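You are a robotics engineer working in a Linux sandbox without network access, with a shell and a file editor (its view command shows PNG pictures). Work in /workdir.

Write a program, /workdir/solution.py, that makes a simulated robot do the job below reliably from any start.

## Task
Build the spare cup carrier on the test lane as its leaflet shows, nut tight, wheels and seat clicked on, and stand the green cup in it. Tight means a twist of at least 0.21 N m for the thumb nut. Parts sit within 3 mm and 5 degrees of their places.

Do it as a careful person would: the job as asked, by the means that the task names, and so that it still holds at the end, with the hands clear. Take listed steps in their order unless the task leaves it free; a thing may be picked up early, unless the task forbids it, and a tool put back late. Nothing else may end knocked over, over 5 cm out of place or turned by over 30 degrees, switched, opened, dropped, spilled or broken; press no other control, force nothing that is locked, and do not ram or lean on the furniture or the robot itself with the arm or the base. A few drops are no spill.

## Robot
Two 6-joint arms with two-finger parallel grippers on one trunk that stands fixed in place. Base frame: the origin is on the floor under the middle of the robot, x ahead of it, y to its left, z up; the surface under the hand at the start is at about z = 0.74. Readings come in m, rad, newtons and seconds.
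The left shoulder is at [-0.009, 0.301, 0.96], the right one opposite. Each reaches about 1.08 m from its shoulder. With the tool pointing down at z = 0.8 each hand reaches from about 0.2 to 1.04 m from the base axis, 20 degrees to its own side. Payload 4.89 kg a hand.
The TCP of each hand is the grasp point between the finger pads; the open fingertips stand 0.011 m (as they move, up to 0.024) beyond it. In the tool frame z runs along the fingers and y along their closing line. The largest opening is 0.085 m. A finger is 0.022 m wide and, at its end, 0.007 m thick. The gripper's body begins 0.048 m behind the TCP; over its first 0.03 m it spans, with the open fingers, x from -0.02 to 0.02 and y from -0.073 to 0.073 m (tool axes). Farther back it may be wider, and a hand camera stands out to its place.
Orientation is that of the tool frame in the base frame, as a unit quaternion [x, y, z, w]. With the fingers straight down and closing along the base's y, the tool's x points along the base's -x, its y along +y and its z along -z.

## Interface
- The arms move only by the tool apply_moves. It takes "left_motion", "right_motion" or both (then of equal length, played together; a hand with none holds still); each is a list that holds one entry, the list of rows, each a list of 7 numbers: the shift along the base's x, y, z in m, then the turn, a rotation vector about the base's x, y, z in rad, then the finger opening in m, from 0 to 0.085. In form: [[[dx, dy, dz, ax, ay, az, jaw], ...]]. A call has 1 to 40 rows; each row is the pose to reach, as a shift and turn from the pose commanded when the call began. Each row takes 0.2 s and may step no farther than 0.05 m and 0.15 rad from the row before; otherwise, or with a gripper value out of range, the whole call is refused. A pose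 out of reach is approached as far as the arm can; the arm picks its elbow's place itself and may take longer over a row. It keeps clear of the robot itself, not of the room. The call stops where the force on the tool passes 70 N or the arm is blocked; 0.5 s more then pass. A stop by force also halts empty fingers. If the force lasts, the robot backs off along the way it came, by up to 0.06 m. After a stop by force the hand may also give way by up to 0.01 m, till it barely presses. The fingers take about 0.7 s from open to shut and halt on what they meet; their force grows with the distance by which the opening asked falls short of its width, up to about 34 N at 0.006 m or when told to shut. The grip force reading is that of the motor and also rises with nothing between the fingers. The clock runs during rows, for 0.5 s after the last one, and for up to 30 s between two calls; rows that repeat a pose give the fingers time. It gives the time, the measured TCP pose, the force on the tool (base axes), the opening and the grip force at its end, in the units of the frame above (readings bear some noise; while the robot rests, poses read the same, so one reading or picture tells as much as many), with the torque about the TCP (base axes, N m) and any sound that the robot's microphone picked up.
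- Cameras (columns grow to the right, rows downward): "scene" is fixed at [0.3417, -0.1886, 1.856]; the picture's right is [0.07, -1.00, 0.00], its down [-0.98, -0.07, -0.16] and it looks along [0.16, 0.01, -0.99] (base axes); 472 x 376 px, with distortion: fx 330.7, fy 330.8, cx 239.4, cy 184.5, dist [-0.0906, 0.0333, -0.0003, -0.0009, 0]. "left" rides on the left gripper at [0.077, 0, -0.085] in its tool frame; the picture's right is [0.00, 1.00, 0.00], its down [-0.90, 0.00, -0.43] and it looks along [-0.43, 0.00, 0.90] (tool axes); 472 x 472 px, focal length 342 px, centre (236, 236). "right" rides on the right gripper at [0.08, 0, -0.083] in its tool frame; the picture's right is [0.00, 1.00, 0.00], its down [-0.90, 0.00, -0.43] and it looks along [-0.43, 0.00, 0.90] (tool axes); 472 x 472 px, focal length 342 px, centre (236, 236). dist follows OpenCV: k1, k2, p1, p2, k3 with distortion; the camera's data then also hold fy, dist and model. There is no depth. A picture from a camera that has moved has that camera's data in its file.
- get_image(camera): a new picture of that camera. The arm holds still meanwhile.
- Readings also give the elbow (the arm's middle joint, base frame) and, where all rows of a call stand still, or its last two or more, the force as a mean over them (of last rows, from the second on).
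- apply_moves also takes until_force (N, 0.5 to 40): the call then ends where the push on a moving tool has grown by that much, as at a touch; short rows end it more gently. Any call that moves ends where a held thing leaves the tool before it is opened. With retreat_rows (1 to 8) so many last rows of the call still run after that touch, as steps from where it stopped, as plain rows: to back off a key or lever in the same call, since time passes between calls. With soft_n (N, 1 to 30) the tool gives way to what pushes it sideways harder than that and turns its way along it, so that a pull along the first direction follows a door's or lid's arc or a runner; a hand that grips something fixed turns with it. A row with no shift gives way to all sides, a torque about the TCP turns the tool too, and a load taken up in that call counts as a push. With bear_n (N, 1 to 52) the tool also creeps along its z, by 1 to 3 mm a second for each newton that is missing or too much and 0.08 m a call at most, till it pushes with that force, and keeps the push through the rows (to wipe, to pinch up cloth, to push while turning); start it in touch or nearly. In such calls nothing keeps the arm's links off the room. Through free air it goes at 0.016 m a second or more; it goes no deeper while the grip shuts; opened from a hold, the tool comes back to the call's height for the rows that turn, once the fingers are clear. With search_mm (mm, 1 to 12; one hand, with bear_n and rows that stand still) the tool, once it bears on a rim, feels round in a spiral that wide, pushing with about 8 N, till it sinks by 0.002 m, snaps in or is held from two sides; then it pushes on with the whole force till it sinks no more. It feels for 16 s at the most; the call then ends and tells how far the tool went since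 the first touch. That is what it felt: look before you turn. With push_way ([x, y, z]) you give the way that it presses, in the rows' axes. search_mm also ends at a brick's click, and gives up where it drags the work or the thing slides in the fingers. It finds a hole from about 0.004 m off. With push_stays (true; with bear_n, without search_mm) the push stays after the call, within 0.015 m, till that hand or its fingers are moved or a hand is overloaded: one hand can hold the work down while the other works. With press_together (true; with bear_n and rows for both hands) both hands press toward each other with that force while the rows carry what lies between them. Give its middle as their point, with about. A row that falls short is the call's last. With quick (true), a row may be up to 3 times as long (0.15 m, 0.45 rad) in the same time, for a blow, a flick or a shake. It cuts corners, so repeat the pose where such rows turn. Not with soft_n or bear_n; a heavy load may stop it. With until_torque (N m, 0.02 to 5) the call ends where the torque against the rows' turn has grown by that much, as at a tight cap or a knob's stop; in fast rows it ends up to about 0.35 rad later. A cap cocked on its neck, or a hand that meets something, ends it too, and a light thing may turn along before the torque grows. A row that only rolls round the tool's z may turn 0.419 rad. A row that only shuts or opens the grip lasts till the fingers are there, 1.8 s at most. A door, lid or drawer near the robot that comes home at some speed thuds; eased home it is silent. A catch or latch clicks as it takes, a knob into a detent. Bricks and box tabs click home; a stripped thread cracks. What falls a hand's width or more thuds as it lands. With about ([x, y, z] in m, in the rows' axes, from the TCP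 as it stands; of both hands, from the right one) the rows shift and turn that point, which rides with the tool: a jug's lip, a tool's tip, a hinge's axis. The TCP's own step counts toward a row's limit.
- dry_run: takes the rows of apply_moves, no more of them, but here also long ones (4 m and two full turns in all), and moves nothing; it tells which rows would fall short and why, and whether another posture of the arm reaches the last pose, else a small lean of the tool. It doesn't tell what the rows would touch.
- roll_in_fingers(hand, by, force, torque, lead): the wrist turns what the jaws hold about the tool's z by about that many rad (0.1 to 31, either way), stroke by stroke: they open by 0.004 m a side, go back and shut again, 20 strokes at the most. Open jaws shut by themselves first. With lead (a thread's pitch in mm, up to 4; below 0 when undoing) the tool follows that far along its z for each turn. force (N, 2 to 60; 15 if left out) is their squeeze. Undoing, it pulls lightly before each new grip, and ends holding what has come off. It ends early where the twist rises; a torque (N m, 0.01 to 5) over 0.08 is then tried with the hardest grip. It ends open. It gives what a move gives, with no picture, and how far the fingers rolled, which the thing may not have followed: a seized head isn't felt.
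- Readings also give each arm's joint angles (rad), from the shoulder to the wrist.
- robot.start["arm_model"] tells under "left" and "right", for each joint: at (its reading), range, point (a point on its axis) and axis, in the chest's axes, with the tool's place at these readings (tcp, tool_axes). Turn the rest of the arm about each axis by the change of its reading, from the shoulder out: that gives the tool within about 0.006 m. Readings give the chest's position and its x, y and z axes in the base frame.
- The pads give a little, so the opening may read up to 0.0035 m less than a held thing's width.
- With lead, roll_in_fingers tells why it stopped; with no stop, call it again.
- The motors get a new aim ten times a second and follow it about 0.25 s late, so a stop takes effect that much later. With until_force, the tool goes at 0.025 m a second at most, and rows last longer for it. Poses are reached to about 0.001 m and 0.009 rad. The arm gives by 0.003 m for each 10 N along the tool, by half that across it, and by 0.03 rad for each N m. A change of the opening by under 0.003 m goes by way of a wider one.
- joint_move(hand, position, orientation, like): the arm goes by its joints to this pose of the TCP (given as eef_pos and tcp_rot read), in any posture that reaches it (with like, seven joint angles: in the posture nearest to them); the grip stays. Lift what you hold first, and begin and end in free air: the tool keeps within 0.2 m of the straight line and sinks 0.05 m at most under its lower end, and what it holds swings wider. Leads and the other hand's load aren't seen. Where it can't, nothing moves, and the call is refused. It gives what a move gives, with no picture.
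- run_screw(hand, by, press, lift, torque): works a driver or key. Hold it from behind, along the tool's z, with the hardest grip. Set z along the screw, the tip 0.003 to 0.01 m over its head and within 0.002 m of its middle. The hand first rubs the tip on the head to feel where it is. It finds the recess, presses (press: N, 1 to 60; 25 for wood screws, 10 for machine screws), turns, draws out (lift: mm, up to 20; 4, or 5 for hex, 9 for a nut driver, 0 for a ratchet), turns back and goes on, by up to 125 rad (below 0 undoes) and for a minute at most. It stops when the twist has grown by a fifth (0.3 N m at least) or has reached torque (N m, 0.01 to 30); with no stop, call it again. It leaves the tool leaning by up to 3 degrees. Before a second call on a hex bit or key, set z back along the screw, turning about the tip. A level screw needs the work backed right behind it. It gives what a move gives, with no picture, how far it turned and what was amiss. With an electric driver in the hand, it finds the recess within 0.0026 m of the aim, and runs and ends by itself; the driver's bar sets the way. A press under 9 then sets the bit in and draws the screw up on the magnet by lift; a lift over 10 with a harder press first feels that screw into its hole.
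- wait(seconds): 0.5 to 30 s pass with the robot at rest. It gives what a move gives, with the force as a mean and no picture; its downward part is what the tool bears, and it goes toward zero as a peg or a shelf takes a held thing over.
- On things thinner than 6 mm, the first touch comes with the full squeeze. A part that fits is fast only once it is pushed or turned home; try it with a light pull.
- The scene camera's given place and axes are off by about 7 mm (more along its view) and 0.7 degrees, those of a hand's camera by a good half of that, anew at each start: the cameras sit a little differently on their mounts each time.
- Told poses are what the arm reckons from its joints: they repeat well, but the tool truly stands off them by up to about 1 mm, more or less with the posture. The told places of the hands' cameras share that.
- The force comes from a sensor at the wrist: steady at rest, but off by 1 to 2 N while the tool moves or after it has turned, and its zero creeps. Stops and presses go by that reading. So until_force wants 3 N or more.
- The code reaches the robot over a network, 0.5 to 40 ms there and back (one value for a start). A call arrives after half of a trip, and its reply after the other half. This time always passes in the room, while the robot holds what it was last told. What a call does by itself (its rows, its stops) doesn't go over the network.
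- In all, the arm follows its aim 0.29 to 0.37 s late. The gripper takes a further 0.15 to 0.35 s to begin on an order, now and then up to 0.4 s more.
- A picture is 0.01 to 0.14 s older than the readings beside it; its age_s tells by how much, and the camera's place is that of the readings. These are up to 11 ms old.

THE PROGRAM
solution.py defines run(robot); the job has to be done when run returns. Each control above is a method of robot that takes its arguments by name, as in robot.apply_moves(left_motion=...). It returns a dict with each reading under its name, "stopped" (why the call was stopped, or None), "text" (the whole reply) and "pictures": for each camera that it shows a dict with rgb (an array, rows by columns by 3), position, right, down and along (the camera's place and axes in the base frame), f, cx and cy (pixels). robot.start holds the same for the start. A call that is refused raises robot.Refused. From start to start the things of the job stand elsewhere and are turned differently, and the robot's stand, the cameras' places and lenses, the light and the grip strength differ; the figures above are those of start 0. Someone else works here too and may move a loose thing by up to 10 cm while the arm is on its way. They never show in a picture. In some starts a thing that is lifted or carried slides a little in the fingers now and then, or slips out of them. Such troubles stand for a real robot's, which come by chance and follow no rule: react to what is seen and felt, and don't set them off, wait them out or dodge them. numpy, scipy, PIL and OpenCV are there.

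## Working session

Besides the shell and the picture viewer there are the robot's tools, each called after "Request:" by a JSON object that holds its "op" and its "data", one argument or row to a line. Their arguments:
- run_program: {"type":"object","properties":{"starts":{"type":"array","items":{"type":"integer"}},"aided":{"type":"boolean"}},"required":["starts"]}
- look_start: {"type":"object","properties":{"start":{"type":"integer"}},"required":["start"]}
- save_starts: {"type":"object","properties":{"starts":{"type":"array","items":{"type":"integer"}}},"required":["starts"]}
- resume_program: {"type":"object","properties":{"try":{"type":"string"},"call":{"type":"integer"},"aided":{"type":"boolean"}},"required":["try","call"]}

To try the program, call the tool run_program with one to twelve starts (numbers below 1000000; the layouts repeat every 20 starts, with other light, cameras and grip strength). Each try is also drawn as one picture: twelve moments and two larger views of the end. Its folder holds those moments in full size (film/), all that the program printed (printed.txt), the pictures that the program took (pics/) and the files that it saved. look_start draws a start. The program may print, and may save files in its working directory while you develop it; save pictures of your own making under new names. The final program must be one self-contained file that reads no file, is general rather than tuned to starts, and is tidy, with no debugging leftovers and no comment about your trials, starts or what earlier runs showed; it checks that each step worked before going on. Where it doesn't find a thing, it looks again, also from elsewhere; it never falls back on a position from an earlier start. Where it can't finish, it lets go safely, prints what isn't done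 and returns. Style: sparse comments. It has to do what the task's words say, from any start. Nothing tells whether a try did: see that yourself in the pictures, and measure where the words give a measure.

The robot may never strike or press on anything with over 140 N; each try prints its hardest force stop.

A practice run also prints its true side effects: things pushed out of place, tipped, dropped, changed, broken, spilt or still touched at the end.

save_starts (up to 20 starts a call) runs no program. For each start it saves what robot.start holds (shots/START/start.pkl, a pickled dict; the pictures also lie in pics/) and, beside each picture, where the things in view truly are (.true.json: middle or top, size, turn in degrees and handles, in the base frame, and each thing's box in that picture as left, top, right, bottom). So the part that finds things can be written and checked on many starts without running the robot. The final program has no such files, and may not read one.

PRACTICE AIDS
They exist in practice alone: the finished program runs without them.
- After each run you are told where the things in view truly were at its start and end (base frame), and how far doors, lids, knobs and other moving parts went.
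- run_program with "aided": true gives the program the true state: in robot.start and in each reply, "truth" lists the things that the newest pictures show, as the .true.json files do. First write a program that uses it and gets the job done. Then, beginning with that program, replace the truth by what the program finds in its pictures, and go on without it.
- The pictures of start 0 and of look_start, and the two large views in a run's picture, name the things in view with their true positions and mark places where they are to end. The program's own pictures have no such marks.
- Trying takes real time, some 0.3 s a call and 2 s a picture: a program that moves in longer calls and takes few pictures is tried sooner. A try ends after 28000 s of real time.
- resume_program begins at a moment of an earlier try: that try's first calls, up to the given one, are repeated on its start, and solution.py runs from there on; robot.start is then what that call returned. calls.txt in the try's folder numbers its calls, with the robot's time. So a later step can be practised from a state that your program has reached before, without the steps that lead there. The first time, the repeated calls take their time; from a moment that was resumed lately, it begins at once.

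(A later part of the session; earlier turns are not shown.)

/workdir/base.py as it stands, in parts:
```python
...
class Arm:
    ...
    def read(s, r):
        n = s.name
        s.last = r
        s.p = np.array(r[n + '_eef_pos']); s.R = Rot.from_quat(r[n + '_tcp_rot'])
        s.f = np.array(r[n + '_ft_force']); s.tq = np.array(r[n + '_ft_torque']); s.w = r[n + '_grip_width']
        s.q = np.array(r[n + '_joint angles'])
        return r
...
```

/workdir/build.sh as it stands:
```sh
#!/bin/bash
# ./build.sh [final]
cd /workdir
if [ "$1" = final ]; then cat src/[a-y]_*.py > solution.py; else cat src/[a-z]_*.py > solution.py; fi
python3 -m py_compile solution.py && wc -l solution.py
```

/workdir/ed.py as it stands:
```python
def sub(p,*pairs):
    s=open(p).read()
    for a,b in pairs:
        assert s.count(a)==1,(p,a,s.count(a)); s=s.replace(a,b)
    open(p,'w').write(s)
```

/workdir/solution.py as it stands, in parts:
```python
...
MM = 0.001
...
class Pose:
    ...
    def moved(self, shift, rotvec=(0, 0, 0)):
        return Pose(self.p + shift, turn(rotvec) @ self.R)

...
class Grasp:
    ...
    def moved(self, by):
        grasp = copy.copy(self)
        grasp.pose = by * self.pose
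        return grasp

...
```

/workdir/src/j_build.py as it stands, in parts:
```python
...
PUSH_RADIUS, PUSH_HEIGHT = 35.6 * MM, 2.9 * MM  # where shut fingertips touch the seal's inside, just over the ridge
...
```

```bash
cd /workdir; grep -n "PUSH_RADIUS" -r src; grep -n "def push_seal" -A45 src/j_build.py; grep -n "def centre" -A30 src/j_build.py; cat debug_cfg.py
```

```text
src/j_build.py:33:PUSH_RADIUS, PUSH_HEIGHT = 35.6 * MM, 2.9 * MM  # where shut fingertips touch the seal's inside, just over the ridge
src/j_build.py:116:            end = Pose(middle + PUSH_RADIUS * out + (PUSH_HEIGHT + fingertip(0)) * UP, attitude(yaw))
111:    def push_seal(self, arm, seal, middle):
112-        """Pushes the seal from inside with shut fingers toward the middle, as straight as the posts allow."""
113-        relief, pushes = self.relief, []
114-        for yaw, side in itertools.product(np.radians(np.arange(0, 360, 5)), SIDES):
115-            out = side * attitude(yaw)[:, 1]
116-            end = Pose(middle + PUSH_RADIUS * out + (PUSH_HEIGHT + fingertip(0)) * UP, attitude(yaw))
117-            gain = (middle - seal.pose.p) @ out
118-            start = end.moved(-(gain + 3 * MM) * out)
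119-            if gain > 0 and (cost := relief.admits(arm, start, 0)) is not None:
120-                pushes.append((cost - 2 * gain / MM + 0.2 * angle_between(start.R, arm.aim.R), start, end))
121-        if not pushes:
122-            raise Trouble('there is no way to push the seal')
123-        _, start, end = min(pushes, key=lambda push: push[0])
124-        arm.jaw = 0
125-        self.travel(arm, self.hover(start, [0, arm.width]))
126-        if not arm.feel(start, 4):
127-            arm.feel(end, 4, step=MM)
128-            arm.move([start])
129-        self.clear(arm)
130-
131-    def centre(self, arm, seal, sled, hover):
132-        """Brings the seal round its ridge; the drum would pinch one that lies across it."""
133-        for _ in range(4):
134-            views = [self.look_down_on(arm, seal, hover), self.look_from(arm, hover.moved(0.02 * UP))]
135-            seen = all(max(self.measure(thing, views)[0]) > 0.3 for thing in (seal, sled))
136-            middle = sled.pose.at_height(seal.pose.p[2]).p
137-            if not seen or norm(middle - seal.pose.p) < 1.8 * MM:
138-                return
139-            self.push_seal(arm, seal, middle)
140-        raise Misplaced(seal, 'does not get round its ridge')
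141-
142-    def skew(self, views):
143-        """How far the carrier is turned against the lane, judged by its wheels; zero if they do not show."""
144-        shape, others = SHAPES['four wheels'], [self.part('drum').body]
145-        straight_on = Pose(self.part('sled').pose.p, self.lane.pose.R)
146-        shifts = np.array(list(itertools.product(range(-3, 4), range(-3, 4), [0]))) * MM
147-        poses = [straight_on.spun(yaw) for yaw in np.radians(np.arange(-4, 4.1, 0.5))]
148-        scores = np.array([support(shape, pose, views, others, shifts) for pose in poses])
149-        which, shift = np.unravel_index(scores.argmax(), scores.shape)
150-        pose = fit(shape, poses[which].moved(shifts[shift]), views, LEVEL, others)[0]
151-        return wrap(pose.yaw - straight_on.yaw) * (support(shape, pose, views, others)[0] > 0.25)
152-
153-    def straighten(self, arm, hover):
154-        """Turns the carrier back in line with the lane, as the nut drags it round within its play."""
155-        drum, like = self.part('drum'), attitude(swing_and_yaw(hover.R)[1], lean=0.31)
156-        for _ in range(2):
131:    def centre(self, arm, seal, sled, hover):
132-        """Brings the seal round its ridge; the drum would pinch one that lies across it."""
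133-        for _ in range(4):
134-            views = [self.look_down_on(arm, seal, hover), self.look_from(arm, hover.moved(0.02 * UP))]
135-            seen = all(max(self.measure(thing, views)[0]) > 0.3 for thing in (seal, sled))
136-            middle = sled.pose.at_height(seal.pose.p[2]).p
137-            if not seen or norm(middle - seal.pose.p) < 1.8 * MM:
138-                return
139-            self.push_seal(arm, seal, middle)
140-        raise Misplaced(seal, 'does not get round its ridge')
141-
142-    def skew(self, views):
143-        """How far the carrier is turned against the lane, judged by its wheels; zero if they do not show."""
144-        shape, others = SHAPES['four wheels'], [self.part('drum').body]
145-        straight_on = Pose(self.part('sled').pose.p, self.lane.pose.R)
146-        shifts = np.array(list(itertools.product(range(-3, 4), range(-3, 4), [0]))) * MM
147-        poses = [straight_on.spun(yaw) for yaw in np.radians(np.arange(-4, 4.1, 0.5))]
148-        scores = np.array([support(shape, pose, views, others, shifts) for pose in poses])
149-        which, shift = np.unravel_index(scores.argmax(), scores.shape)
150-        pose = fit(shape, poses[which].moved(shifts[shift]), views, LEVEL, others)[0]
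151-        return wrap(pose.yaw - straight_on.yaw) * (support(shape, pose, views, others)[0] > 0.25)
152-
153-    def straighten(self, arm, hover):
154-        """Turns the carrier back in line with the lane, as the nut drags it round within its play."""
155-        drum, like = self.part('drum'), attitude(swing_and_yaw(hover.R)[1], lean=0.31)
156-        for _ in range(2):
157-            views = []
158-            for _ in range(2):
159-                views.append(self.look_at(arm, drum.middle, 0.23, like, unlike=views))
160-            skew = self.skew(views)
161-            way = abs(skew) > np.radians(1) and self.plan([drum], drum.pose, WALL_GRASPS)
import glob
STATE['resume']='/workdir/runs/043_start104/state6.pkl'; STATE['until']=8
A=[0.0,1.57,3.6,5.0,2.5,0.8][len(glob.glob('/workdir/runs/*_start104'))%6]
def rel():
    T={t['name']:t for t in VIEWS[-1][3] or []}
    return (np.subtract(T['drum seal']['centre'],T['carrier sled']['centre'])*1000).round(1) if 'drum seal' in T and 'carrier sled' in T else None
@wrapm(Builder,'push_seal')
def _(orig,B,arm,seal,middle):
    log('PUSH', ((seal.pose.p-middle)/MM), 'true', rel()); orig(B,arm,seal,middle)
@wrapm(Arm,'feel')
def _(orig,arm,goal,force,**k):
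    r=orig(arm,goal,force,**k)
    if force==4: log('  feel',r,(arm.pose.p-goal.p)/MM,'yaw',np.degrees(arm.pose.yaw).round(),np.array(arm.robot.last[arm.side+'_ft_force']))
    return r
@wrapm(Builder,'centre')
def _(orig,B,arm,seal,sled,hover):
    orig(B,arm,seal,sled,hover); log('CENTRED',(seal.pose.p-sled.pose.p)/MM,'true',rel())
@wrapm(Builder,'insert')
def _(orig,B,step,arm,goal):
    log('OFFSET',A)
    orig(B,step,arm,goal.moved(spin(A)[:,0]*0.004*(step.kind=='seal')))
```

```bash
cd /workdir; cat > edit11.py <<'E'
from ed import *
sub('src/j_build.py',
 ("PUSH_RADIUS, PUSH_HEIGHT = 35.6 * MM, 2.9 * MM  # where shut fingertips touch the seal's inside, just over the ridge",
  "PUSH_RADIUS, PUSH_HEIGHT = 37 * MM, 2.9 * MM  # where shut fingertips bear on the seal's inside, just over the ridge"),
 ("start = end.moved(-(gain + 3 * MM) * out)", "start = end.moved(-(gain + 4.4 * MM) * out)"))
E
python edit11.py; ./build.sh; awk 'length>120' solution.py | head
```

```text
2208 solution.py
            if r.get('stopped') and 'as much as was asked' not in r['stopped'] and 'it sank' not in r['stopped']: log('   !!', name, r['stopped'])
            if name == 'roll_in_fingers': log('   roll', r.get('fingers rolled'), r[kw['hand'] + '_eef_pos'][2], r['stopped'])
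        bel = [(arm.pose * arm.in_hand if arm.load is th else th.pose, th) for th in B.things if th.kind == kind and all(a.load is not th for a in B.arms if a is not arm)]
            if norm(d) < (5 if th.fixed else 3.5) * MM and abs(min(t['tilt'], 180 - t['tilt']) - np.degrees(min(p.tilt, np.pi - p.tilt))) < 3.5: continue
        if e not in SEEN: SEEN.add(e); log('   TRUTH', e[0], e[1], c * 1000, 'tilt', t['tilt'], 'off', (d / MM).round(1) if bel else '', 'in tool', (d @ arm.pose.R / MM).round(1) if e[1] == 'held' else (arm.pose.p * 1000).round())
NAMES = {'belt clamp':'clamp','carrier sled':'sled','drum seal':'seal','carrier drum':'drum','ballast weight':'weight','sensor slug':'slug','test cup':'cup','guide wheel':'wheel','thumb nut':'nut','cup seat':'seat'}
    RECS.append((tag, thing.kind, [v.n for v in views], raw(pose), [(t.kind, raw(t.pose)) for t in B.standing if t is not thing]))
    log('  measure', thing.kind, np.array(r[0]), f'rise {r[1] / MM:.1f}', dpose(thing.pose, before), 'lane', B.lane.pose.inv()(thing.pose.p) / MM, '' if thing.shape.round else f'{np.degrees(wrap(thing.pose.yaw - B.lane.pose.yaw, np.pi)):.1f}')
def cand(B, r, thing): return f"{thing.kind} {r:.2f} {(thing.middle * 1000).round()} tilt {np.degrees(thing.pose.tilt):.0f} {'askew' * bool(thing.askew)} {'room' * bool(B.has_room(thing))}"
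    log('FIND', thing.kind, (thing.middle * 1000).round()); t0 = time.process_time(); orig(B, thing); t = [t for t in B.things if t.kind == thing.kind][-1]
```

Request:
{"op": "resume_program", "data": {
  "try": "043_start104",
  "call": 205,
  "aided": true
}}

```text
start 104: the program ran to its end; ended at 501 s after 67 calls; force stops 0; side effects: none; picture: runs/048_start104/film.png
truly, at the start (base frame, m): belt clamp middle [0.625, -0.575, 0.761], turned -16.0 degrees; carrier sled middle [0.459, 0.014, 0.761], turned 83.0 degrees; drum seal middle [0.708, -0.097, 0.752], turned -91.0 degrees; carrier drum middle [0.688, 0.175, 0.759], turned 167.0 degrees; ballast weight middle [0.55, -0.346, 0.751], turned -65.0 degrees; sensor slug middle [0.382, -0.415, 0.753], turned 6.0 degrees; ballast weight middle [0.489, -0.465, 0.751], turned 162.0 degrees; sensor slug middle [0.427, -0.124, 0.753], turned -68.0 degrees; test cup middle [0.714, -0.48, 0.793], turned 19.0 degrees; guide wheel middle [0.379, -0.491, 0.747], turned -97.0 degrees; guide wheel middle [0.314, -0.518, 0.747], turned 49.0 degrees; guide wheel middle [0.527, -0.27, 0.747], turned 157.0 degrees; guide wheel middle [0.57, -0.446, 0.747], turned 121.0 degrees; thumb nut middle [0.495, -0.321, 0.747], turned -115.0 degrees; cup seat middle [0.707, -0.297, 0.754], turned 73.0 degrees; seal rest middle [0.708, -0.097, 0.745], turned -91.0 degrees
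truly, at the end (base frame, m): belt clamp middle [0.581, -0.14, 0.776], turned -90.0 degrees; carrier sled middle [0.581, -0.14, 0.785], turned 90.0 degrees; drum seal middle [0.582, -0.14, 0.774], turned 36.0 degrees; carrier drum middle [0.58, -0.141, 0.795], turned 90.0 degrees; ballast weight middle [0.55, -0.346, 0.751], turned -65.0 degrees; sensor slug middle [0.427, -0.124, 0.753], turned -68.0 degrees; guide wheel middle [0.531, -0.081, 0.779], turned -37.0 degrees; guide wheel middle [0.531, -0.201, 0.779], turned 110.0 degrees; guide wheel middle [0.631, -0.2, 0.779], turned 97.0 degrees; guide wheel middle [0.631, -0.08, 0.779], turned 159.0 degrees; thumb nut middle [0.495, -0.321, 0.747], turned -115.0 degrees; cup seat middle [0.707, -0.297, 0.754], turned 73.0 degrees; seal rest middle [0.711, -0.098, 0.745], turned -88.0 degrees; carrier leaflet middle [0.897, -0.15, 0.873], turned -90.0 degrees; orange valve cap middle [0.512, 0.37, 0.756], turned 90.0 degrees; yellow valve cap middle [0.512, 0.43, 0.756], turned 90.0 degrees
calls 272 sim 501 cpu 13 MB 409
```

```bash
cd /workdir; grep -n "PUSH\|feel\|CENTRED\|OFFSET\|!!\|Trouble\|Misplaced" runs/048_start104/log.txt | head -30; : > debug_cfg.py; ./build.sh final; cp solution.py final_049.py; cp -r src src_049; awk 'length>120' solution.py | wc -l; wc -l solution.py; python -c "import ast;ast.parse(open('solution.py').read())"; python -m pyflakes solution.py 2>&1 | head
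```

```text
6:[221 p3 415s] OFFSET 0.0
13:[232 p6 434s] PUSH [3.12 0.39 0.  ] true [ 3.  1. -9.]
14:[235 p6 442s]   feel False [0.12 0.21 0.21] yaw -85.0 [0.4 0.  0. ]
15:[236 p6 444s]   feel False [-0.07  0.27  0.01] yaw -85.0 [-0.1  0.3 -0.4]
18:[242 p8 451s] CENTRED [1.56 0.08 6.3 ] true [  1.   1. -10.]
25:[261 p15 473s] OFFSET 0.0
2034 solution.py
0
2034 solution.py
python3.13: No module named pyflakes
```

Request:
{"op": "run_program", "data": {
  "starts": [85,86,87,88,89,90]
}}

```text
start 85: the program ran to its end; ended at 901 s after 443 calls; force stops 0; side effects: none; picture: runs/049_start85/film.png
truly, at the start (base frame, m): belt clamp middle [0.465, -0.449, 0.761], turned 118.0 degrees; carrier sled middle [0.55, 0.199, 0.761], turned -16.0 degrees; drum seal middle [0.771, 0.034, 0.752], turned -79.0 degrees; carrier drum middle [0.763, 0.298, 0.759], turned -77.0 degrees; ballast weight middle [0.733, -0.115, 0.751], turned 78.0 degrees; sensor slug middle [0.554, -0.526, 0.753], turned 118.0 degrees; ballast weight middle [0.49, -0.054, 0.751], turned -72.0 degrees; sensor slug middle [0.842, -0.343, 0.753], turned 18.0 degrees; test cup middle [0.745, -0.473, 0.793], turned -64.0 degrees; guide wheel middle [0.457, -0.138, 0.747], turned -85.0 degrees; guide wheel middle [0.574, -0.452, 0.747], turned -3.0 degrees; guide wheel middle [0.513, -0.223, 0.747], turned 6.0 degrees; guide wheel middle [0.719, -0.183, 0.747], turned -122.0 degrees; thumb nut middle [0.57, -0.332, 0.747], turned -177.0 degrees; cup seat middle [0.707, -0.298, 0.754], turned 90.0 degrees; seal rest middle [0.771, 0.034, 0.745], turned -79.0 degrees
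truly, at the end (base frame, m): belt clamp middle [0.632, -0.09, 0.775], turned 89.0 degrees; carrier sled middle [0.631, -0.09, 0.785], turned -90.0 degrees; drum seal middle [0.631, -0.089, 0.774], turned -71.0 degrees; carrier drum middle [0.632, -0.09, 0.795], turned -91.0 degrees; ballast weight middle [0.631, -0.122, 0.791], turned 138.0 degrees; test cup middle [0.632, -0.09, 0.872], turned -29.0 degrees; guide wheel middle [0.581, -0.149, 0.779], turned -93.0 degrees; guide wheel middle [0.681, -0.15, 0.779], turned 26.0 degrees; guide wheel middle [0.682, -0.03, 0.779], turned 20.0 degrees; guide wheel middle [0.582, -0.029, 0.779], turned -108.0 degrees; cup seat middle [0.632, -0.09, 0.823], turned 115.0 degrees; orange valve cap middle [0.562, 0.42, 0.756], turned 90.0 degrees; yellow valve cap middle [0.562, 0.48, 0.756], turned 90.0 degrees; red valve cap middle [0.562, 0.54, 0.756], turned 90.0 degrees
the carrier is built and the cup stands in it

start 86: the program ran to its end; ended at 1121 s after 512 calls; force stops 0; side effects: none; picture: runs/049_start86/film.png
truly, at the start (base frame, m): belt clamp middle [0.613, -0.416, 0.761], turned -167.0 degrees; carrier sled middle [0.416, 0.166, 0.761], turned 168.0 degrees; drum seal middle [0.712, 0.009, 0.752], turned -82.0 degrees; carrier drum middle [0.726, 0.214, 0.759], turned -173.0 degrees; ballast weight middle [0.753, -0.315, 0.751], turned -70.0 degrees; sensor slug middle [0.646, -0.501, 0.753], turned 158.0 degrees; ballast weight middle [0.337, -0.364, 0.751], turned -73.0 degrees; sensor slug middle [0.458, -0.188, 0.753], turned 141.0 degrees; test cup middle [0.551, -0.51, 0.793], turned 15.0 degrees; guide wheel middle [0.611, -0.325, 0.747], turned -100.0 degrees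; guide wheel middle [0.44, -0.324, 0.747], turned -18.0 degrees; guide wheel middle [0.726, -0.452, 0.747], turned 102.0 degrees; guide wheel middle [0.51, -0.323, 0.747], turned -102.0 degrees; thumb nut middle [0.553, -0.269, 0.747], turned -71.0 degrees; cup seat middle [0.712, -0.185, 0.754], turned 85.0 degrees; seal rest middle [0.712, 0.009, 0.745], turned -82.0 degrees
truly, at the end (base frame, m): belt clamp middle [0.582, -0.09, 0.775], turned -91.0 degrees; carrier sled middle [0.581, -0.09, 0.785], turned 90.0 degrees; carrier drum middle [0.582, -0.09, 0.795], turned 89.0 degrees; test cup middle [0.581, -0.09, 0.872], turned 51.0 degrees; guide wheel middle [0.532, -0.03, 0.779], turned -71.0 degrees; guide wheel middle [0.632, -0.031, 0.779], turned 12.0 degrees; guide wheel middle [0.631, -0.151, 0.779], turned 132.0 degrees; guide wheel middle [0.531, -0.15, 0.779], turned -80.0 degrees; thumb nut middle [0.581, -0.09, 0.801], turned -76.0 degrees; cup seat middle [0.582, -0.09, 0.823], turned 101.0 degrees; orange valve cap middle [0.512, 0.42, 0.756], turned 90.0 degrees; yellow valve cap middle [0.512, 0.48, 0.756], turned 90.0 degrees; pilot lens middle [0.607, 0.42, 0.751], turned 90.0 degrees; diffuser middle [0.607, 0.49, 0.753], turned 90.0 degrees
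the right arm did not get through (stopped in row 15 (right hand): the held thing left the tool; the commanded pose is now the measured one)
the right arm did not get through (stopped in row 1 (right hand): the held thing left the tool; the commanded pose is now the measured one)
the right arm did not get through (stopped in row 11 (right hand): the held thing left the tool; the commanded pose is now the measured one)
the carrier is built and the cup stands in it

start 87: the program ran to its end; ended at 933 s after 450 calls; force stops 0; side effects: none; picture: runs/049_start87/film.png
truly, at the start (base frame, m): belt clamp middle [0.944, -0.386, 0.761], turned -170.0 degrees; carrier sled middle [0.705, 0.18, 0.761], turned -144.0 degrees; drum seal middle [0.874, -0.002, 0.752], turned -90.0 degrees; carrier drum middle [0.943, 0.259, 0.759], turned 177.0 degrees; ballast weight middle [0.842, -0.276, 0.751], turned -138.0 degrees; sensor slug middle [0.592, -0.131, 0.753], turned -22.0 degrees; ballast weight middle [0.666, -0.226, 0.751], turned 126.0 degrees; sensor slug middle [0.925, -0.325, 0.753], turned 73.0 degrees; test cup middle [0.889, -0.47, 0.793], turned -84.0 degrees; guide wheel middle [0.535, -0.13, 0.747], turned -123.0 degrees; guide wheel middle [0.51, -0.251, 0.747], turned 38.0 degrees; guide wheel middle [0.619, -0.318, 0.747], turned -71.0 degrees; guide wheel middle [0.666, -0.301, 0.747], turned -85.0 degrees; thumb nut middle [0.674, -0.515, 0.747], turned 76.0 degrees; cup seat middle [0.867, -0.176, 0.754], turned 86.0 degrees
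truly, at the end (base frame, m): belt clamp middle [0.732, -0.091, 0.775], turned -90.0 degrees; carrier sled middle [0.732, -0.091, 0.785], turned -90.0 degrees; carrier drum middle [0.732, -0.091, 0.795], turned 90.0 degrees; ballast weight middle [0.732, -0.124, 0.791], turned -124.0 degrees; sensor slug middle [0.694, -0.091, 0.793], turned -22.0 degrees; ballast weight middle [0.732, -0.058, 0.791], turned 140.0 degrees; test cup middle [0.731, -0.092, 0.872], turned -58.0 degrees; guide wheel middle [0.782, -0.152, 0.779], turned -130.0 degrees; guide wheel middle [0.682, -0.151, 0.779], turned 46.0 degrees; guide wheel middle [0.782, -0.032, 0.779], turned -49.0 degrees; guide wheel middle [0.682, -0.031, 0.779], turned -62.0 degrees; cup seat middle [0.732, -0.091, 0.823], turned 95.0 degrees
the carrier is built and the cup stands in it

start 88: the program ran to its end; ended at 886 s after 443 calls; force stops 0; side effects: none; picture: runs/049_start88/film.png
truly, at the start (base frame, m): belt clamp middle [0.56, -0.324, 0.761], turned -170.0 degrees; carrier sled middle [0.631, 0.121, 0.761], turned -105.0 degrees; drum seal middle [0.845, 0.085, 0.752], turned -81.0 degrees; carrier drum middle [0.85, 0.256, 0.759], turned 176.0 degrees; ballast weight middle [0.629, -0.211, 0.751], turned -125.0 degrees; sensor slug middle [0.546, -0.267, 0.753], turned 158.0 degrees; ballast weight middle [0.508, -0.191, 0.751], turned 60.0 degrees; sensor slug middle [0.827, -0.389, 0.753], turned -32.0 degrees; test cup middle [0.952, -0.393, 0.793], turned 33.0 degrees; guide wheel middle [0.705, -0.369, 0.747], turned -45.0 degrees; guide wheel middle [0.596, -0.152, 0.747], turned 93.0 degrees; guide wheel middle [0.614, 0.002, 0.747], turned 141.0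 degrees; guide wheel middle [0.577, -0.484, 0.747], turned 44.0 degrees; thumb nut middle [0.719, -0.29, 0.747], turned -173.0 degrees; cup seat middle [0.86, -0.166, 0.754], turned 100.0 degrees; seal rest middle [0.845, 0.085, 0.745], turned -81.0 degrees
truly, at the end (base frame, m): belt clamp middle [0.732, -0.09, 0.775], turned -89.0 degrees; carrier sled middle [0.733, -0.091, 0.785], turned -89.0 degrees; carrier drum middle [0.733, -0.09, 0.795], turned 91.0 degrees; test cup middle [0.734, -0.09, 0.872], turned 53.0 degrees; guide wheel middle [0.782, -0.03, 0.779], turned -15.0 degrees; guide wheel middle [0.684, -0.151, 0.779], turned 93.0 degrees; guide wheel middle [0.784, -0.15, 0.779], turned 127.0 degrees; guide wheel middle [0.682, -0.031, 0.779], turned 15.0 degrees; cup seat middle [0.733, -0.09, 0.823], turned 107.0 degrees
the carrier is built and the cup stands in it

start 89: the program ran to its end; ended at 915 s after 432 calls; force stops 0; side effects: none; picture: runs/049_start89/film.png
truly, at the start (base frame, m): belt clamp middle [0.643, -0.592, 0.761], turned 163.0 degrees; carrier sled middle [0.575, 0.012, 0.761], turned -76.0 degrees; drum seal middle [0.815, -0.085, 0.752], turned -71.0 degrees; carrier drum middle [0.754, 0.129, 0.759], turned 58.0 degrees; ballast weight middle [0.517, -0.277, 0.751], turned -68.0 degrees; sensor slug middle [0.479, -0.327, 0.753], turned 114.0 degrees; ballast weight middle [0.584, -0.482, 0.751], turned 151.0 degrees; sensor slug middle [0.694, -0.378, 0.753], turned -64.0 degrees; test cup middle [0.87, -0.564, 0.793], turned 4.0 degrees; guide wheel middle [0.555, -0.115, 0.747], turned -142.0 degrees; guide wheel middle [0.468, -0.232, 0.747], turned 131.0 degrees; guide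 wheel middle [0.775, -0.525, 0.747], turned 171.0 degrees; guide wheel middle [0.716, -0.529, 0.747], turned -1.0 degrees; thumb nut middle [0.599, -0.211, 0.747], turned 20.0 degrees; cup seat middle [0.813, -0.283, 0.754], turned 89.0 degrees; seal rest middle [0.815, -0.085, 0.745], turned -71.0 degrees
truly, at the end (base frame, m): belt clamp middle [0.682, -0.189, 0.775], turned -89.0 degrees; carrier sled middle [0.682, -0.189, 0.785], turned -90.0 degrees; carrier drum middle [0.682, -0.189, 0.795], turned 90.0 degrees; ballast weight middle [0.682, -0.222, 0.791], turned -61.0 degrees; test cup middle [0.681, -0.188, 0.872], turned 32.0 degrees; guide wheel middle [0.632, -0.25, 0.779], turned -157.0 degrees; guide wheel middle [0.631, -0.13, 0.779], turned 139.0 degrees; guide wheel middle [0.731, -0.129, 0.779], turned -158.0 degrees; guide wheel middle [0.732, -0.249, 0.779], turned 22.0 degrees; thumb nut middle [0.682, -0.189, 0.801], turned 9.0 degrees; cup seat middle [0.682, -0.189, 0.823], turned 97.0 degrees
the carrier is built and the cup stands in it

start 90: the program ran to its end; ended at 873 s after 418 calls; force stops 0; side effects: none; picture: runs/049_start90/film.png
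truly, at the start (base frame, m): belt clamp middle [0.505, -0.266, 0.761], turned 86.0 degrees; carrier sled middle [0.519, 0.134, 0.761], turned -84.0 degrees; drum seal middle [0.743, 0.067, 0.752], turned -101.0 degrees; carrier drum middle [0.881, 0.265, 0.759], turned 158.0 degrees; ballast weight middle [0.578, -0.269, 0.751], turned -66.0 degrees; sensor slug middle [0.696, -0.282, 0.753], turned 69.0 degrees; ballast weight middle [0.336, -0.201, 0.751], turned -1.0 degrees; sensor slug middle [0.662, -0.371, 0.753], turned 117.0 degrees; test cup middle [0.437, -0.394, 0.793], turned -147.0 degrees; guide wheel middle [0.47, -0.083, 0.747], turned -32.0 degrees; guide wheel middle [0.442, -0.134, 0.747], turned -46.0 degrees; guide wheel middle [0.766, -0.301, 0.747], turned 168.0 degrees; guide wheel middle [0.558, -0.427, 0.747], turned 46.0 degrees; thumb nut middle [0.516, -0.14, 0.747], turned 102.0 degrees; cup seat middle [0.822, -0.423, 0.754], turned 148.0 degrees; seal rest middle [0.743, 0.067, 0.745], turned -101.0 degrees
truly, at the end (base frame, m): belt clamp middle [0.632, -0.089, 0.776], turned 90.0 degrees; carrier sled middle [0.633, -0.089, 0.785], turned -89.0 degrees; carrier drum middle [0.632, -0.089, 0.795], turned 91.0 degrees; ballast weight middle [0.633, -0.057, 0.791], turned -51.0 degrees; ballast weight middle [0.633, -0.123, 0.791], turned 22.0 degrees; test cup middle [0.632, -0.089, 0.872], turned -100.0 degrees; guide wheel middle [0.582, -0.029, 0.779], turned -30.0 degrees; guide wheel middle [0.583, -0.149, 0.779], turned -53.0 degrees; guide wheel middle [0.682, -0.028, 0.779], turned -170.0 degrees; guide wheel middle [0.683, -0.148, 0.779], turned 77.0 degrees; thumb nut middle [0.633, -0.089, 0.801], turned 87.0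 degrees; cup seat middle [0.632, -0.089, 0.823], turned 177.0 degrees; orange valve cap middle [0.562, 0.42, 0.756], turned 90.0 degrees; yellow valve cap middle [0.562, 0.48, 0.756], turned 90.0 degrees; red valve cap middle [0.562, 0.54, 0.756], turned 90.0 degrees
the carrier is built and the cup stands in it
```

View /workdir/runs/049_start86/film.png

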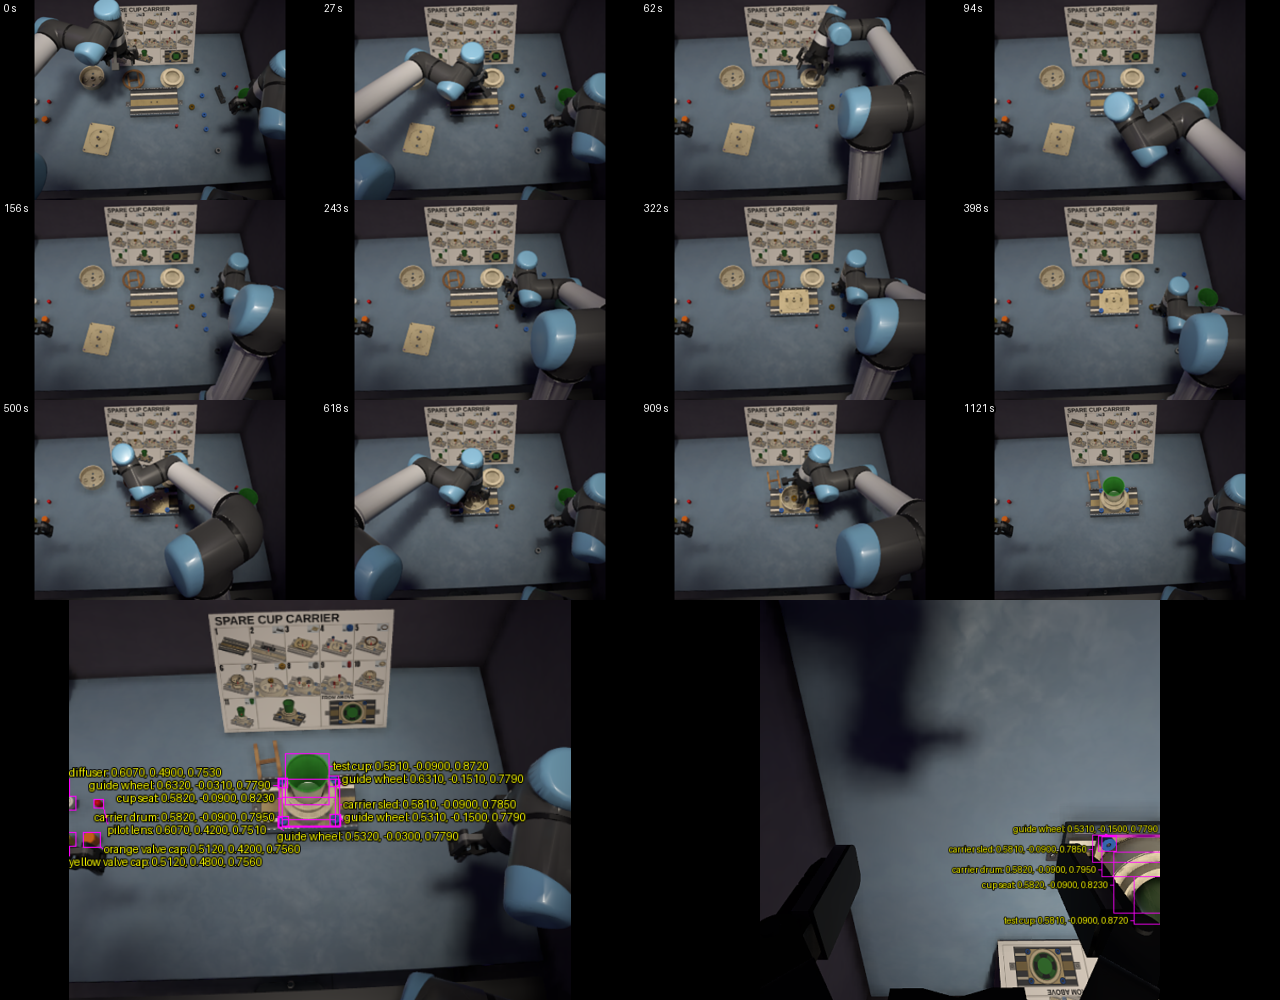

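```bash
cd /workdir; grep -n "left the tool\|thud" runs/049_start8[5-9]/calls.txt runs/049_start90/calls.txt | cut -c1-260; grep -c "" runs/049_start86/calls.txt; grep -n "roll_in" runs/049_start*/calls.txt | cut -c1-300
```

```text
512
runs/049_start85/calls.txt:275:275 538.5 s roll_in_fingers
runs/049_start85/calls.txt:276:276 601.5 s roll_in_fingers
runs/049_start85/calls.txt:277:277 637.9 s roll_in_fingers
runs/049_start86/calls.txt:325:325 708.0 s roll_in_fingers
runs/049_start86/calls.txt:326:326 773.9 s roll_in_fingers
runs/049_start86/calls.txt:327:327 810.6 s roll_in_fingers
runs/049_start87/calls.txt:280:280 573.7 s roll_in_fingers
runs/049_start87/calls.txt:281:281 638.5 s roll_in_fingers
runs/049_start87/calls.txt:282:282 677.5 s roll_in_fingers
runs/049_start88/calls.txt:270:270 532.6 s roll_in_fingers
runs/049_start88/calls.txt:271:271 595.9 s roll_in_fingers
runs/049_start88/calls.txt:272:272 631.0 s roll_in_fingers
runs/049_start89/calls.txt:275:275 565.7 s roll_in_fingers
runs/049_start89/calls.txt:276:276 629.8 s roll_in_fingers
runs/049_start89/calls.txt:277:277 668.6 s roll_in_fingers
runs/049_start90/calls.txt:261:261 528.5 s roll_in_fingers
runs/049_start90/calls.txt:262:262 593.9 s roll_in_fingers
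runs/049_start90/calls.txt:263:263 630.0 s roll_in_fingers
```

```bash
cd /workdir; cmp solution.py final_049.py && echo same; ls runs/049_start86 runs/049_start86/pics | head -20; ls runs/049_start86/pics/*.png | wc -l; cat t62.py; cat runs/049_start86/printed.txt
```

```text
same
runs/049_start86:
calls.txt
film
film.png
pics
printed.txt
solution.py

runs/049_start86/pics:
000_left.json
000_left.png
000_right.json
000_right.png
000_scene.json
000_scene.png
004_left.json
004_left.png
007_left.json
007_left.png
009_left.json
167
from dev import *
d=sys.argv[1]; sel=eval(sys.argv[2]); cols=int(sys.argv[3]); N=int(sys.argv[4])
files=[f for f in sorted(glob.glob(d+'/pics/*.png'),key=lambda f:(int(f.split('/')[-1].split('_')[0]),f)) if 'scene' not in f]
print(len(files))
ims=[cv2.resize((255*(pic(files[k])['rgb']/255.)**0.7).astype('uint8'),(N,N),interpolation=cv2.INTER_AREA) for k in sel]
sheet(ims,cols,labels=[k%len(files) for k in sel])
the right arm did not get through (stopped in row 15 (right hand): the held thing left the tool; the commanded pose is now the measured one)
the right arm did not get through (stopped in row 1 (right hand): the held thing left the tool; the commanded pose is now the measured one)
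the right arm did not get through (stopped in row 11 (right hand): the held thing left the tool; the commanded pose is now the measured one)
the carrier is built and the cup stands in it
```

Request:
{"op": "run_program", "data": {
  "starts": [91,92,93,94,95,96]
}}

```text
start 91: the program ran to its end; ended at 935 s after 453 calls; force stops 0; side effects: none; picture: runs/050_start91/film.png
truly, at the start (base frame, m): belt clamp middle [0.616, -0.346, 0.761], turned 109.0 degrees; carrier sled middle [0.58, 0.171, 0.761], turned 121.0 degrees; drum seal middle [0.805, 0.063, 0.752], turned -90.0 degrees; carrier drum middle [0.815, 0.214, 0.759], turned 78.0 degrees; ballast weight middle [0.688, -0.503, 0.751], turned -171.0 degrees; sensor slug middle [0.762, -0.427, 0.753], turned -87.0 degrees; ballast weight middle [0.567, -0.447, 0.751], turned -141.0 degrees; sensor slug middle [0.567, -0.217, 0.753], turned -57.0 degrees; test cup middle [0.95, -0.413, 0.793], turned -32.0 degrees; guide wheel middle [0.51, -0.081, 0.747], turned 30.0 degrees; guide wheel middle [0.734, -0.549, 0.747], turned -3.0 degrees; guide wheel middle [0.829, -0.101, 0.747], turned 48.0 degrees; guide wheel middle [0.499, -0.208, 0.747], turned 99.0 degrees; thumb nut middle [0.739, -0.335, 0.747], turned -144.0 degrees; cup seat middle [0.822, -0.195, 0.754], turned 90.0 degrees; seal rest middle [0.805, 0.063, 0.745], turned -90.0 degrees
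truly, at the end (base frame, m): belt clamp middle [0.682, -0.089, 0.775], turned 91.0 degrees; carrier sled middle [0.682, -0.089, 0.785], turned 90.0 degrees; carrier drum middle [0.682, -0.089, 0.795], turned 90.0 degrees; test cup middle [0.681, -0.087, 0.872], turned -11.0 degrees; guide wheel middle [0.631, -0.029, 0.779], turned 31.0 degrees; guide wheel middle [0.732, -0.148, 0.779], turned -80.0 degrees; guide wheel middle [0.731, -0.028, 0.779], turned 56.0 degrees; guide wheel middle [0.632, -0.149, 0.779], turned 99.0 degrees; thumb nut middle [0.682, -0.089, 0.801], turned -141.0 degrees; cup seat middle [0.682, -0.089, 0.823], turned 98.0 degrees; orange valve cap middle [0.612, 0.42, 0.756], turned 90.0 degrees; yellow valve cap middle [0.612, 0.48, 0.756], turned 90.0 degrees
the right arm finds no free way
the right arm finds no free way
the carrier is built and the cup stands in it

start 92: the program ran to its end; ended at 900 s after 444 calls; force stops 0; side effects: none; picture: runs/050_start92/film.png
truly, at the start (base frame, m): belt clamp middle [0.631, -0.395, 0.761], turned 98.0 degrees; carrier sled middle [0.65, 0.196, 0.761], turned 81.0 degrees; drum seal middle [0.807, 0.025, 0.752], turned -86.0 degrees; carrier drum middle [0.813, 0.305, 0.759], turned 108.0 degrees; ballast weight middle [0.6, -0.302, 0.751], turned 77.0 degrees; sensor slug middle [0.637, -0.516, 0.753], turned 39.0 degrees; ballast weight middle [0.548, -0.189, 0.751], turned 94.0 degrees; sensor slug middle [0.687, -0.406, 0.753], turned -153.0 degrees; test cup middle [0.869, -0.477, 0.793], turned 132.0 degrees; guide wheel middle [0.523, -0.068, 0.747], turned -68.0 degrees; guide wheel middle [0.69, -0.325, 0.747], turned 24.0 degrees; guide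 wheel middle [0.493, -0.266, 0.747], turned 126.0 degrees; guide wheel middle [0.436, -0.372, 0.747], turned -102.0 degrees; thumb nut middle [0.391, -0.431, 0.747], turned 12.0 degrees; cup seat middle [0.805, -0.23, 0.754], turned 107.0 degrees; orange valve cap middle [0.612, 0.42, 0.756], turned 90.0 degrees
truly, at the end (base frame, m): belt clamp middle [0.682, -0.09, 0.775], turned 90.0 degrees; carrier sled middle [0.682, -0.089, 0.785], turned 90.0 degrees; carrier drum middle [0.681, -0.089, 0.795], turned 90.0 degrees; test cup middle [0.682, -0.088, 0.872], turned 163.0 degrees; guide wheel middle [0.732, -0.03, 0.779], turned 46.0 degrees; guide wheel middle [0.631, -0.149, 0.779], turned 133.0 degrees; guide wheel middle [0.632, -0.029, 0.779], turned -65.0 degrees; cup seat middle [0.681, -0.089, 0.823], turned 122.0 degrees; orange valve cap middle [0.612, 0.42, 0.756], turned 90.0 degrees; yellow valve cap middle [0.612, 0.48, 0.756], turned 90.0 degrees
the right arm did not get through (stopped in row 9 (right hand): the held thing left the tool; the commanded pose is now the measured one)
the carrier is built and the cup stands in it

start 93: the program ran to its end; ended at 2017 s after 756 calls; force stops 0; side effects: none; picture: runs/050_start93/film.png
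truly, at the start (base frame, m): belt clamp middle [0.528, -0.304, 0.761], turned 178.0 degrees; carrier sled middle [0.468, 0.005, 0.761], turned -86.0 degrees; drum seal middle [0.822, -0.104, 0.752], turned -98.0 degrees; carrier drum middle [0.719, 0.15, 0.759], turned -22.0 degrees; ballast weight middle [0.506, -0.127, 0.751], turned 54.0 degrees; sensor slug middle [0.604, -0.149, 0.753], turned -111.0 degrees; ballast weight middle [0.448, -0.54, 0.751], turned 45.0 degrees; sensor slug middle [0.568, -0.208, 0.753], turned -38.0 degrees; test cup middle [0.931, -0.493, 0.793], turned -2.0 degrees; guide wheel middle [0.635, -0.48, 0.747], turned -104.0 degrees; guide wheel middle [0.599, -0.589, 0.747], turned -85.0 degrees; guide wheel middle [0.562, -0.25, 0.747], turned -150.0 degrees; guide wheel middle [0.494, -0.235, 0.747], turned 59.0 degrees; thumb nut middle [0.568, -0.081, 0.747], turned 144.0 degrees; cup seat middle [0.709, -0.358, 0.754], turned 127.0 degrees; seal rest middle [0.822, -0.104, 0.745], turned -98.0 degrees
truly, at the end (base frame, m): carrier sled middle [0.682, -0.141, 0.785], turned -90.0 degrees; carrier drum middle [0.682, -0.141, 0.795], turned -90.0 degrees; ballast weight middle [0.682, -0.107, 0.791], turned 54.0 degrees; sensor slug middle [0.604, -0.149, 0.753], turned -111.0 degrees; ballast weight middle [0.684, -0.182, 0.799], turned -65.0 degrees; sensor slug middle [0.568, -0.208, 0.753], turned -38.0 degrees; test cup middle [0.931, -0.493, 0.793], turned -2.0 degrees; guide wheel middle [0.732, -0.201, 0.779], turned -48.0 degrees; guide wheel middle [0.632, -0.081, 0.779], turned -136.0 degrees; guide wheel middle [0.632, -0.201, 0.779], turned 58.0 degrees; thumb nut middle [0.682, -0.141, 0.801], turned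 115.0 degrees; cup seat middle [0.709, -0.358, 0.754], turned 127.0 degrees; orange valve cap middle [0.612, 0.37, 0.756], turned 90.0 degrees; yellow valve cap middle [0.612, 0.43, 0.756], turned 90.0 degrees; red valve cap middle [0.612, 0.49, 0.756], turned 90.0 degrees
the weight is not seen in its place
stopped by Failure: not found: weight
not done: weight, slug, slug, seat, cup

start 94: the program ran to its end; ended at 1191 s after 541 calls; force stops 0; side effects: none; picture: runs/050_start94/film.png
truly, at the start (base frame, m): belt clamp middle [0.518, -0.271, 0.761], turned -10.0 degrees; carrier sled middle [0.537, 0.15, 0.761], turned 65.0 degrees; drum seal middle [0.769, 0.027, 0.752], turned -100.0 degrees; carrier drum middle [0.739, 0.197, 0.759], turned -155.0 degrees; ballast weight middle [0.904, -0.354, 0.751], turned 86.0 degrees; sensor slug middle [0.43, -0.076, 0.753], turned -63.0 degrees; ballast weight middle [0.513, -0.328, 0.751], turned 124.0 degrees; sensor slug middle [0.64, -0.545, 0.753], turned -79.0 degrees; test cup middle [0.678, -0.372, 0.793], turned 81.0 degrees; guide wheel middle [0.759, -0.352, 0.747], turned -165.0 degrees; guide wheel middle [0.545, -0.09, 0.747], turned -128.0 degrees; guide wheel middle [0.649, -0.289, 0.747], turned -3.0 degrees; guide wheel middle [0.598, -0.378, 0.747], turned -62.0 degrees; thumb nut middle [0.559, -0.472, 0.747], turned -105.0 degrees; cup seat middle [0.767, -0.196, 0.754], turned 87.0 degrees; seal rest middle [0.769, 0.027, 0.745], turned -100.0 degrees
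truly, at the end (base frame, m): belt clamp middle [0.632, -0.09, 0.775], turned 91.0 degrees; carrier sled middle [0.631, -0.09, 0.785], turned 91.0 degrees; carrier drum middle [0.631, -0.09, 0.795], turned -89.0 degrees; test cup middle [0.631, -0.09, 0.872], turned 105.0 degrees; guide wheel middle [0.68, -0.029, 0.779], turned -65.0 degrees; guide wheel middle [0.682, -0.149, 0.779], turned -127.0 degrees; guide wheel middle [0.582, -0.151, 0.779], turned -39.0 degrees; guide wheel middle [0.58, -0.031, 0.779], turned 53.0 degrees; cup seat middle [0.631, -0.09, 0.823], turned 94.0 degrees; orange valve cap middle [0.562, 0.42, 0.756], turned 90.0 degrees; yellow valve cap middle [0.562, 0.48, 0.756], turned 90.0 degrees; red valve cap middle [0.562, 0.54, 0.756], turned 90.0 degrees
the clamp is not where it was seen
the right arm did not get through (stopped in row 37 (right hand): the held thing left the tool; the commanded pose is now the measured one)
the carrier is built and the cup stands in it

start 95: the program ran to its end; ended at 923 s after 432 calls; force stops 0; side effects: none; picture: runs/050_start95/film.png
truly, at the start (base frame, m): belt clamp middle [0.643, -0.355, 0.761], turned 121.0 degrees; carrier sled middle [0.491, 0.086, 0.761], turned -103.0 degrees; drum seal middle [0.769, 0.002, 0.752], turned -89.0 degrees; carrier drum middle [0.671, 0.233, 0.759], turned 110.0 degrees; ballast weight middle [0.41, -0.492, 0.751], turned 97.0 degrees; sensor slug middle [0.504, -0.075, 0.753], turned 19.0 degrees; ballast weight middle [0.665, -0.273, 0.751], turned -146.0 degrees; sensor slug middle [0.741, -0.475, 0.753], turned -12.0 degrees; test cup middle [0.522, -0.169, 0.793], turned -64.0 degrees; guide wheel middle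 [0.503, -0.258, 0.747], turned -65.0 degrees; guide wheel middle [0.509, -0.403, 0.747], turned 80.0 degrees; guide wheel middle [0.567, -0.286, 0.747], turned 112.0 degrees; guide wheel middle [0.712, -0.422, 0.747], turned 97.0 degrees; thumb nut middle [0.768, -0.109, 0.747], turned -130.0 degrees; cup seat middle [0.772, -0.229, 0.754], turned 92.0 degrees; seal rest middle [0.769, 0.002, 0.745], turned -89.0 degrees
truly, at the end (base frame, m): belt clamp middle [0.632, -0.09, 0.775], turned 90.0 degrees; carrier sled middle [0.632, -0.09, 0.785], turned -90.0 degrees; carrier drum middle [0.632, -0.089, 0.795], turned 90.0 degrees; sensor slug middle [0.671, -0.09, 0.793], turned 63.0 degrees; ballast weight middle [0.632, -0.123, 0.791], turned -137.0 degrees; test cup middle [0.631, -0.091, 0.872], turned -64.0 degrees; guide wheel middle [0.682, -0.15, 0.779], turned -57.0 degrees; guide wheel middle [0.682, -0.03, 0.779], turned 118.0 degrees; guide wheel middle [0.582, -0.03, 0.779], turned 135.0 degrees; guide wheel middle [0.582, -0.15, 0.779], turned 105.0 degrees; thumb nut middle [0.632, -0.09, 0.801], turned -145.0 degrees; cup seat middle [0.632, -0.089, 0.823], turned 106.0 degrees; orange valve cap middle [0.562, 0.42, 0.756], turned 90.0 degrees; yellow valve cap middle [0.562, 0.48, 0.756], turned 90.0 degrees; red valve cap middle [0.562, 0.54, 0.756], turned 90.0 degrees
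the carrier is built and the cup stands in it

start 96: the program ran to its end; ended at 992 s after 484 calls; force stops 0; side effects: none; picture: runs/050_start96/film.png
truly, at the start (base frame, m): belt clamp middle [0.55, -0.355, 0.761], turned -90.0 degrees; carrier sled middle [0.552, 0.179, 0.761], turned -19.0 degrees; drum seal middle [0.85, 0.054, 0.752], turned -91.0 degrees; carrier drum middle [0.857, 0.241, 0.759], turned -72.0 degrees; ballast weight middle [0.569, -0.249, 0.751], turned 28.0 degrees; sensor slug middle [0.786, -0.346, 0.753], turned -159.0 degrees; ballast weight middle [0.742, -0.39, 0.751], turned 165.0 degrees; sensor slug middle [0.673, -0.467, 0.753], turned 168.0 degrees; test cup middle [0.949, -0.464, 0.793], turned 40.0 degrees; guide wheel middle [0.758, -0.45, 0.747], turned 74.0 degrees; guide wheel middle [0.684, -0.406, 0.747], turned -144.0 degrees; guide wheel middle [0.459, -0.312, 0.747], turned -158.0 degrees; guide wheel middle [0.575, -0.511, 0.747], turned 62.0 degrees; thumb nut middle [0.596, -0.188, 0.747], turned -1.0 degrees; cup seat middle [0.864, -0.175, 0.754], turned 97.0 degrees; seal rest middle [0.85, 0.054, 0.745], turned -91.0 degrees
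truly, at the end (base frame, m): carrier sled middle [0.732, -0.09, 0.785], turned -90.0 degrees; carrier drum middle [0.732, -0.09, 0.795], turned -90.0 degrees; ballast weight middle [0.733, -0.057, 0.791], turned 43.0 degrees; test cup middle [0.732, -0.09, 0.872], turned 65.0 degrees; guide wheel middle [0.682, -0.15, 0.779], turned 52.0 degrees; guide wheel middle [0.682, -0.03, 0.779], turned -114.0 degrees; guide wheel middle [0.782, -0.03, 0.779], turned -136.0 degrees; guide wheel middle [0.782, -0.15, 0.779], turned 92.0 degrees; thumb nut middle [0.732, -0.09, 0.801], turned -4.0 degrees; cup seat middle [0.732, -0.09, 0.823], turned 105.0 degrees
the right arm did not get through (stopped in row 1 (right hand): the held thing left the tool; the commanded pose is now the measured one)
the left arm did not get through (stopped in row 11 (left hand): the held thing left the tool; the commanded pose is now the measured one)
the carrier is built and the cup stands in it
```

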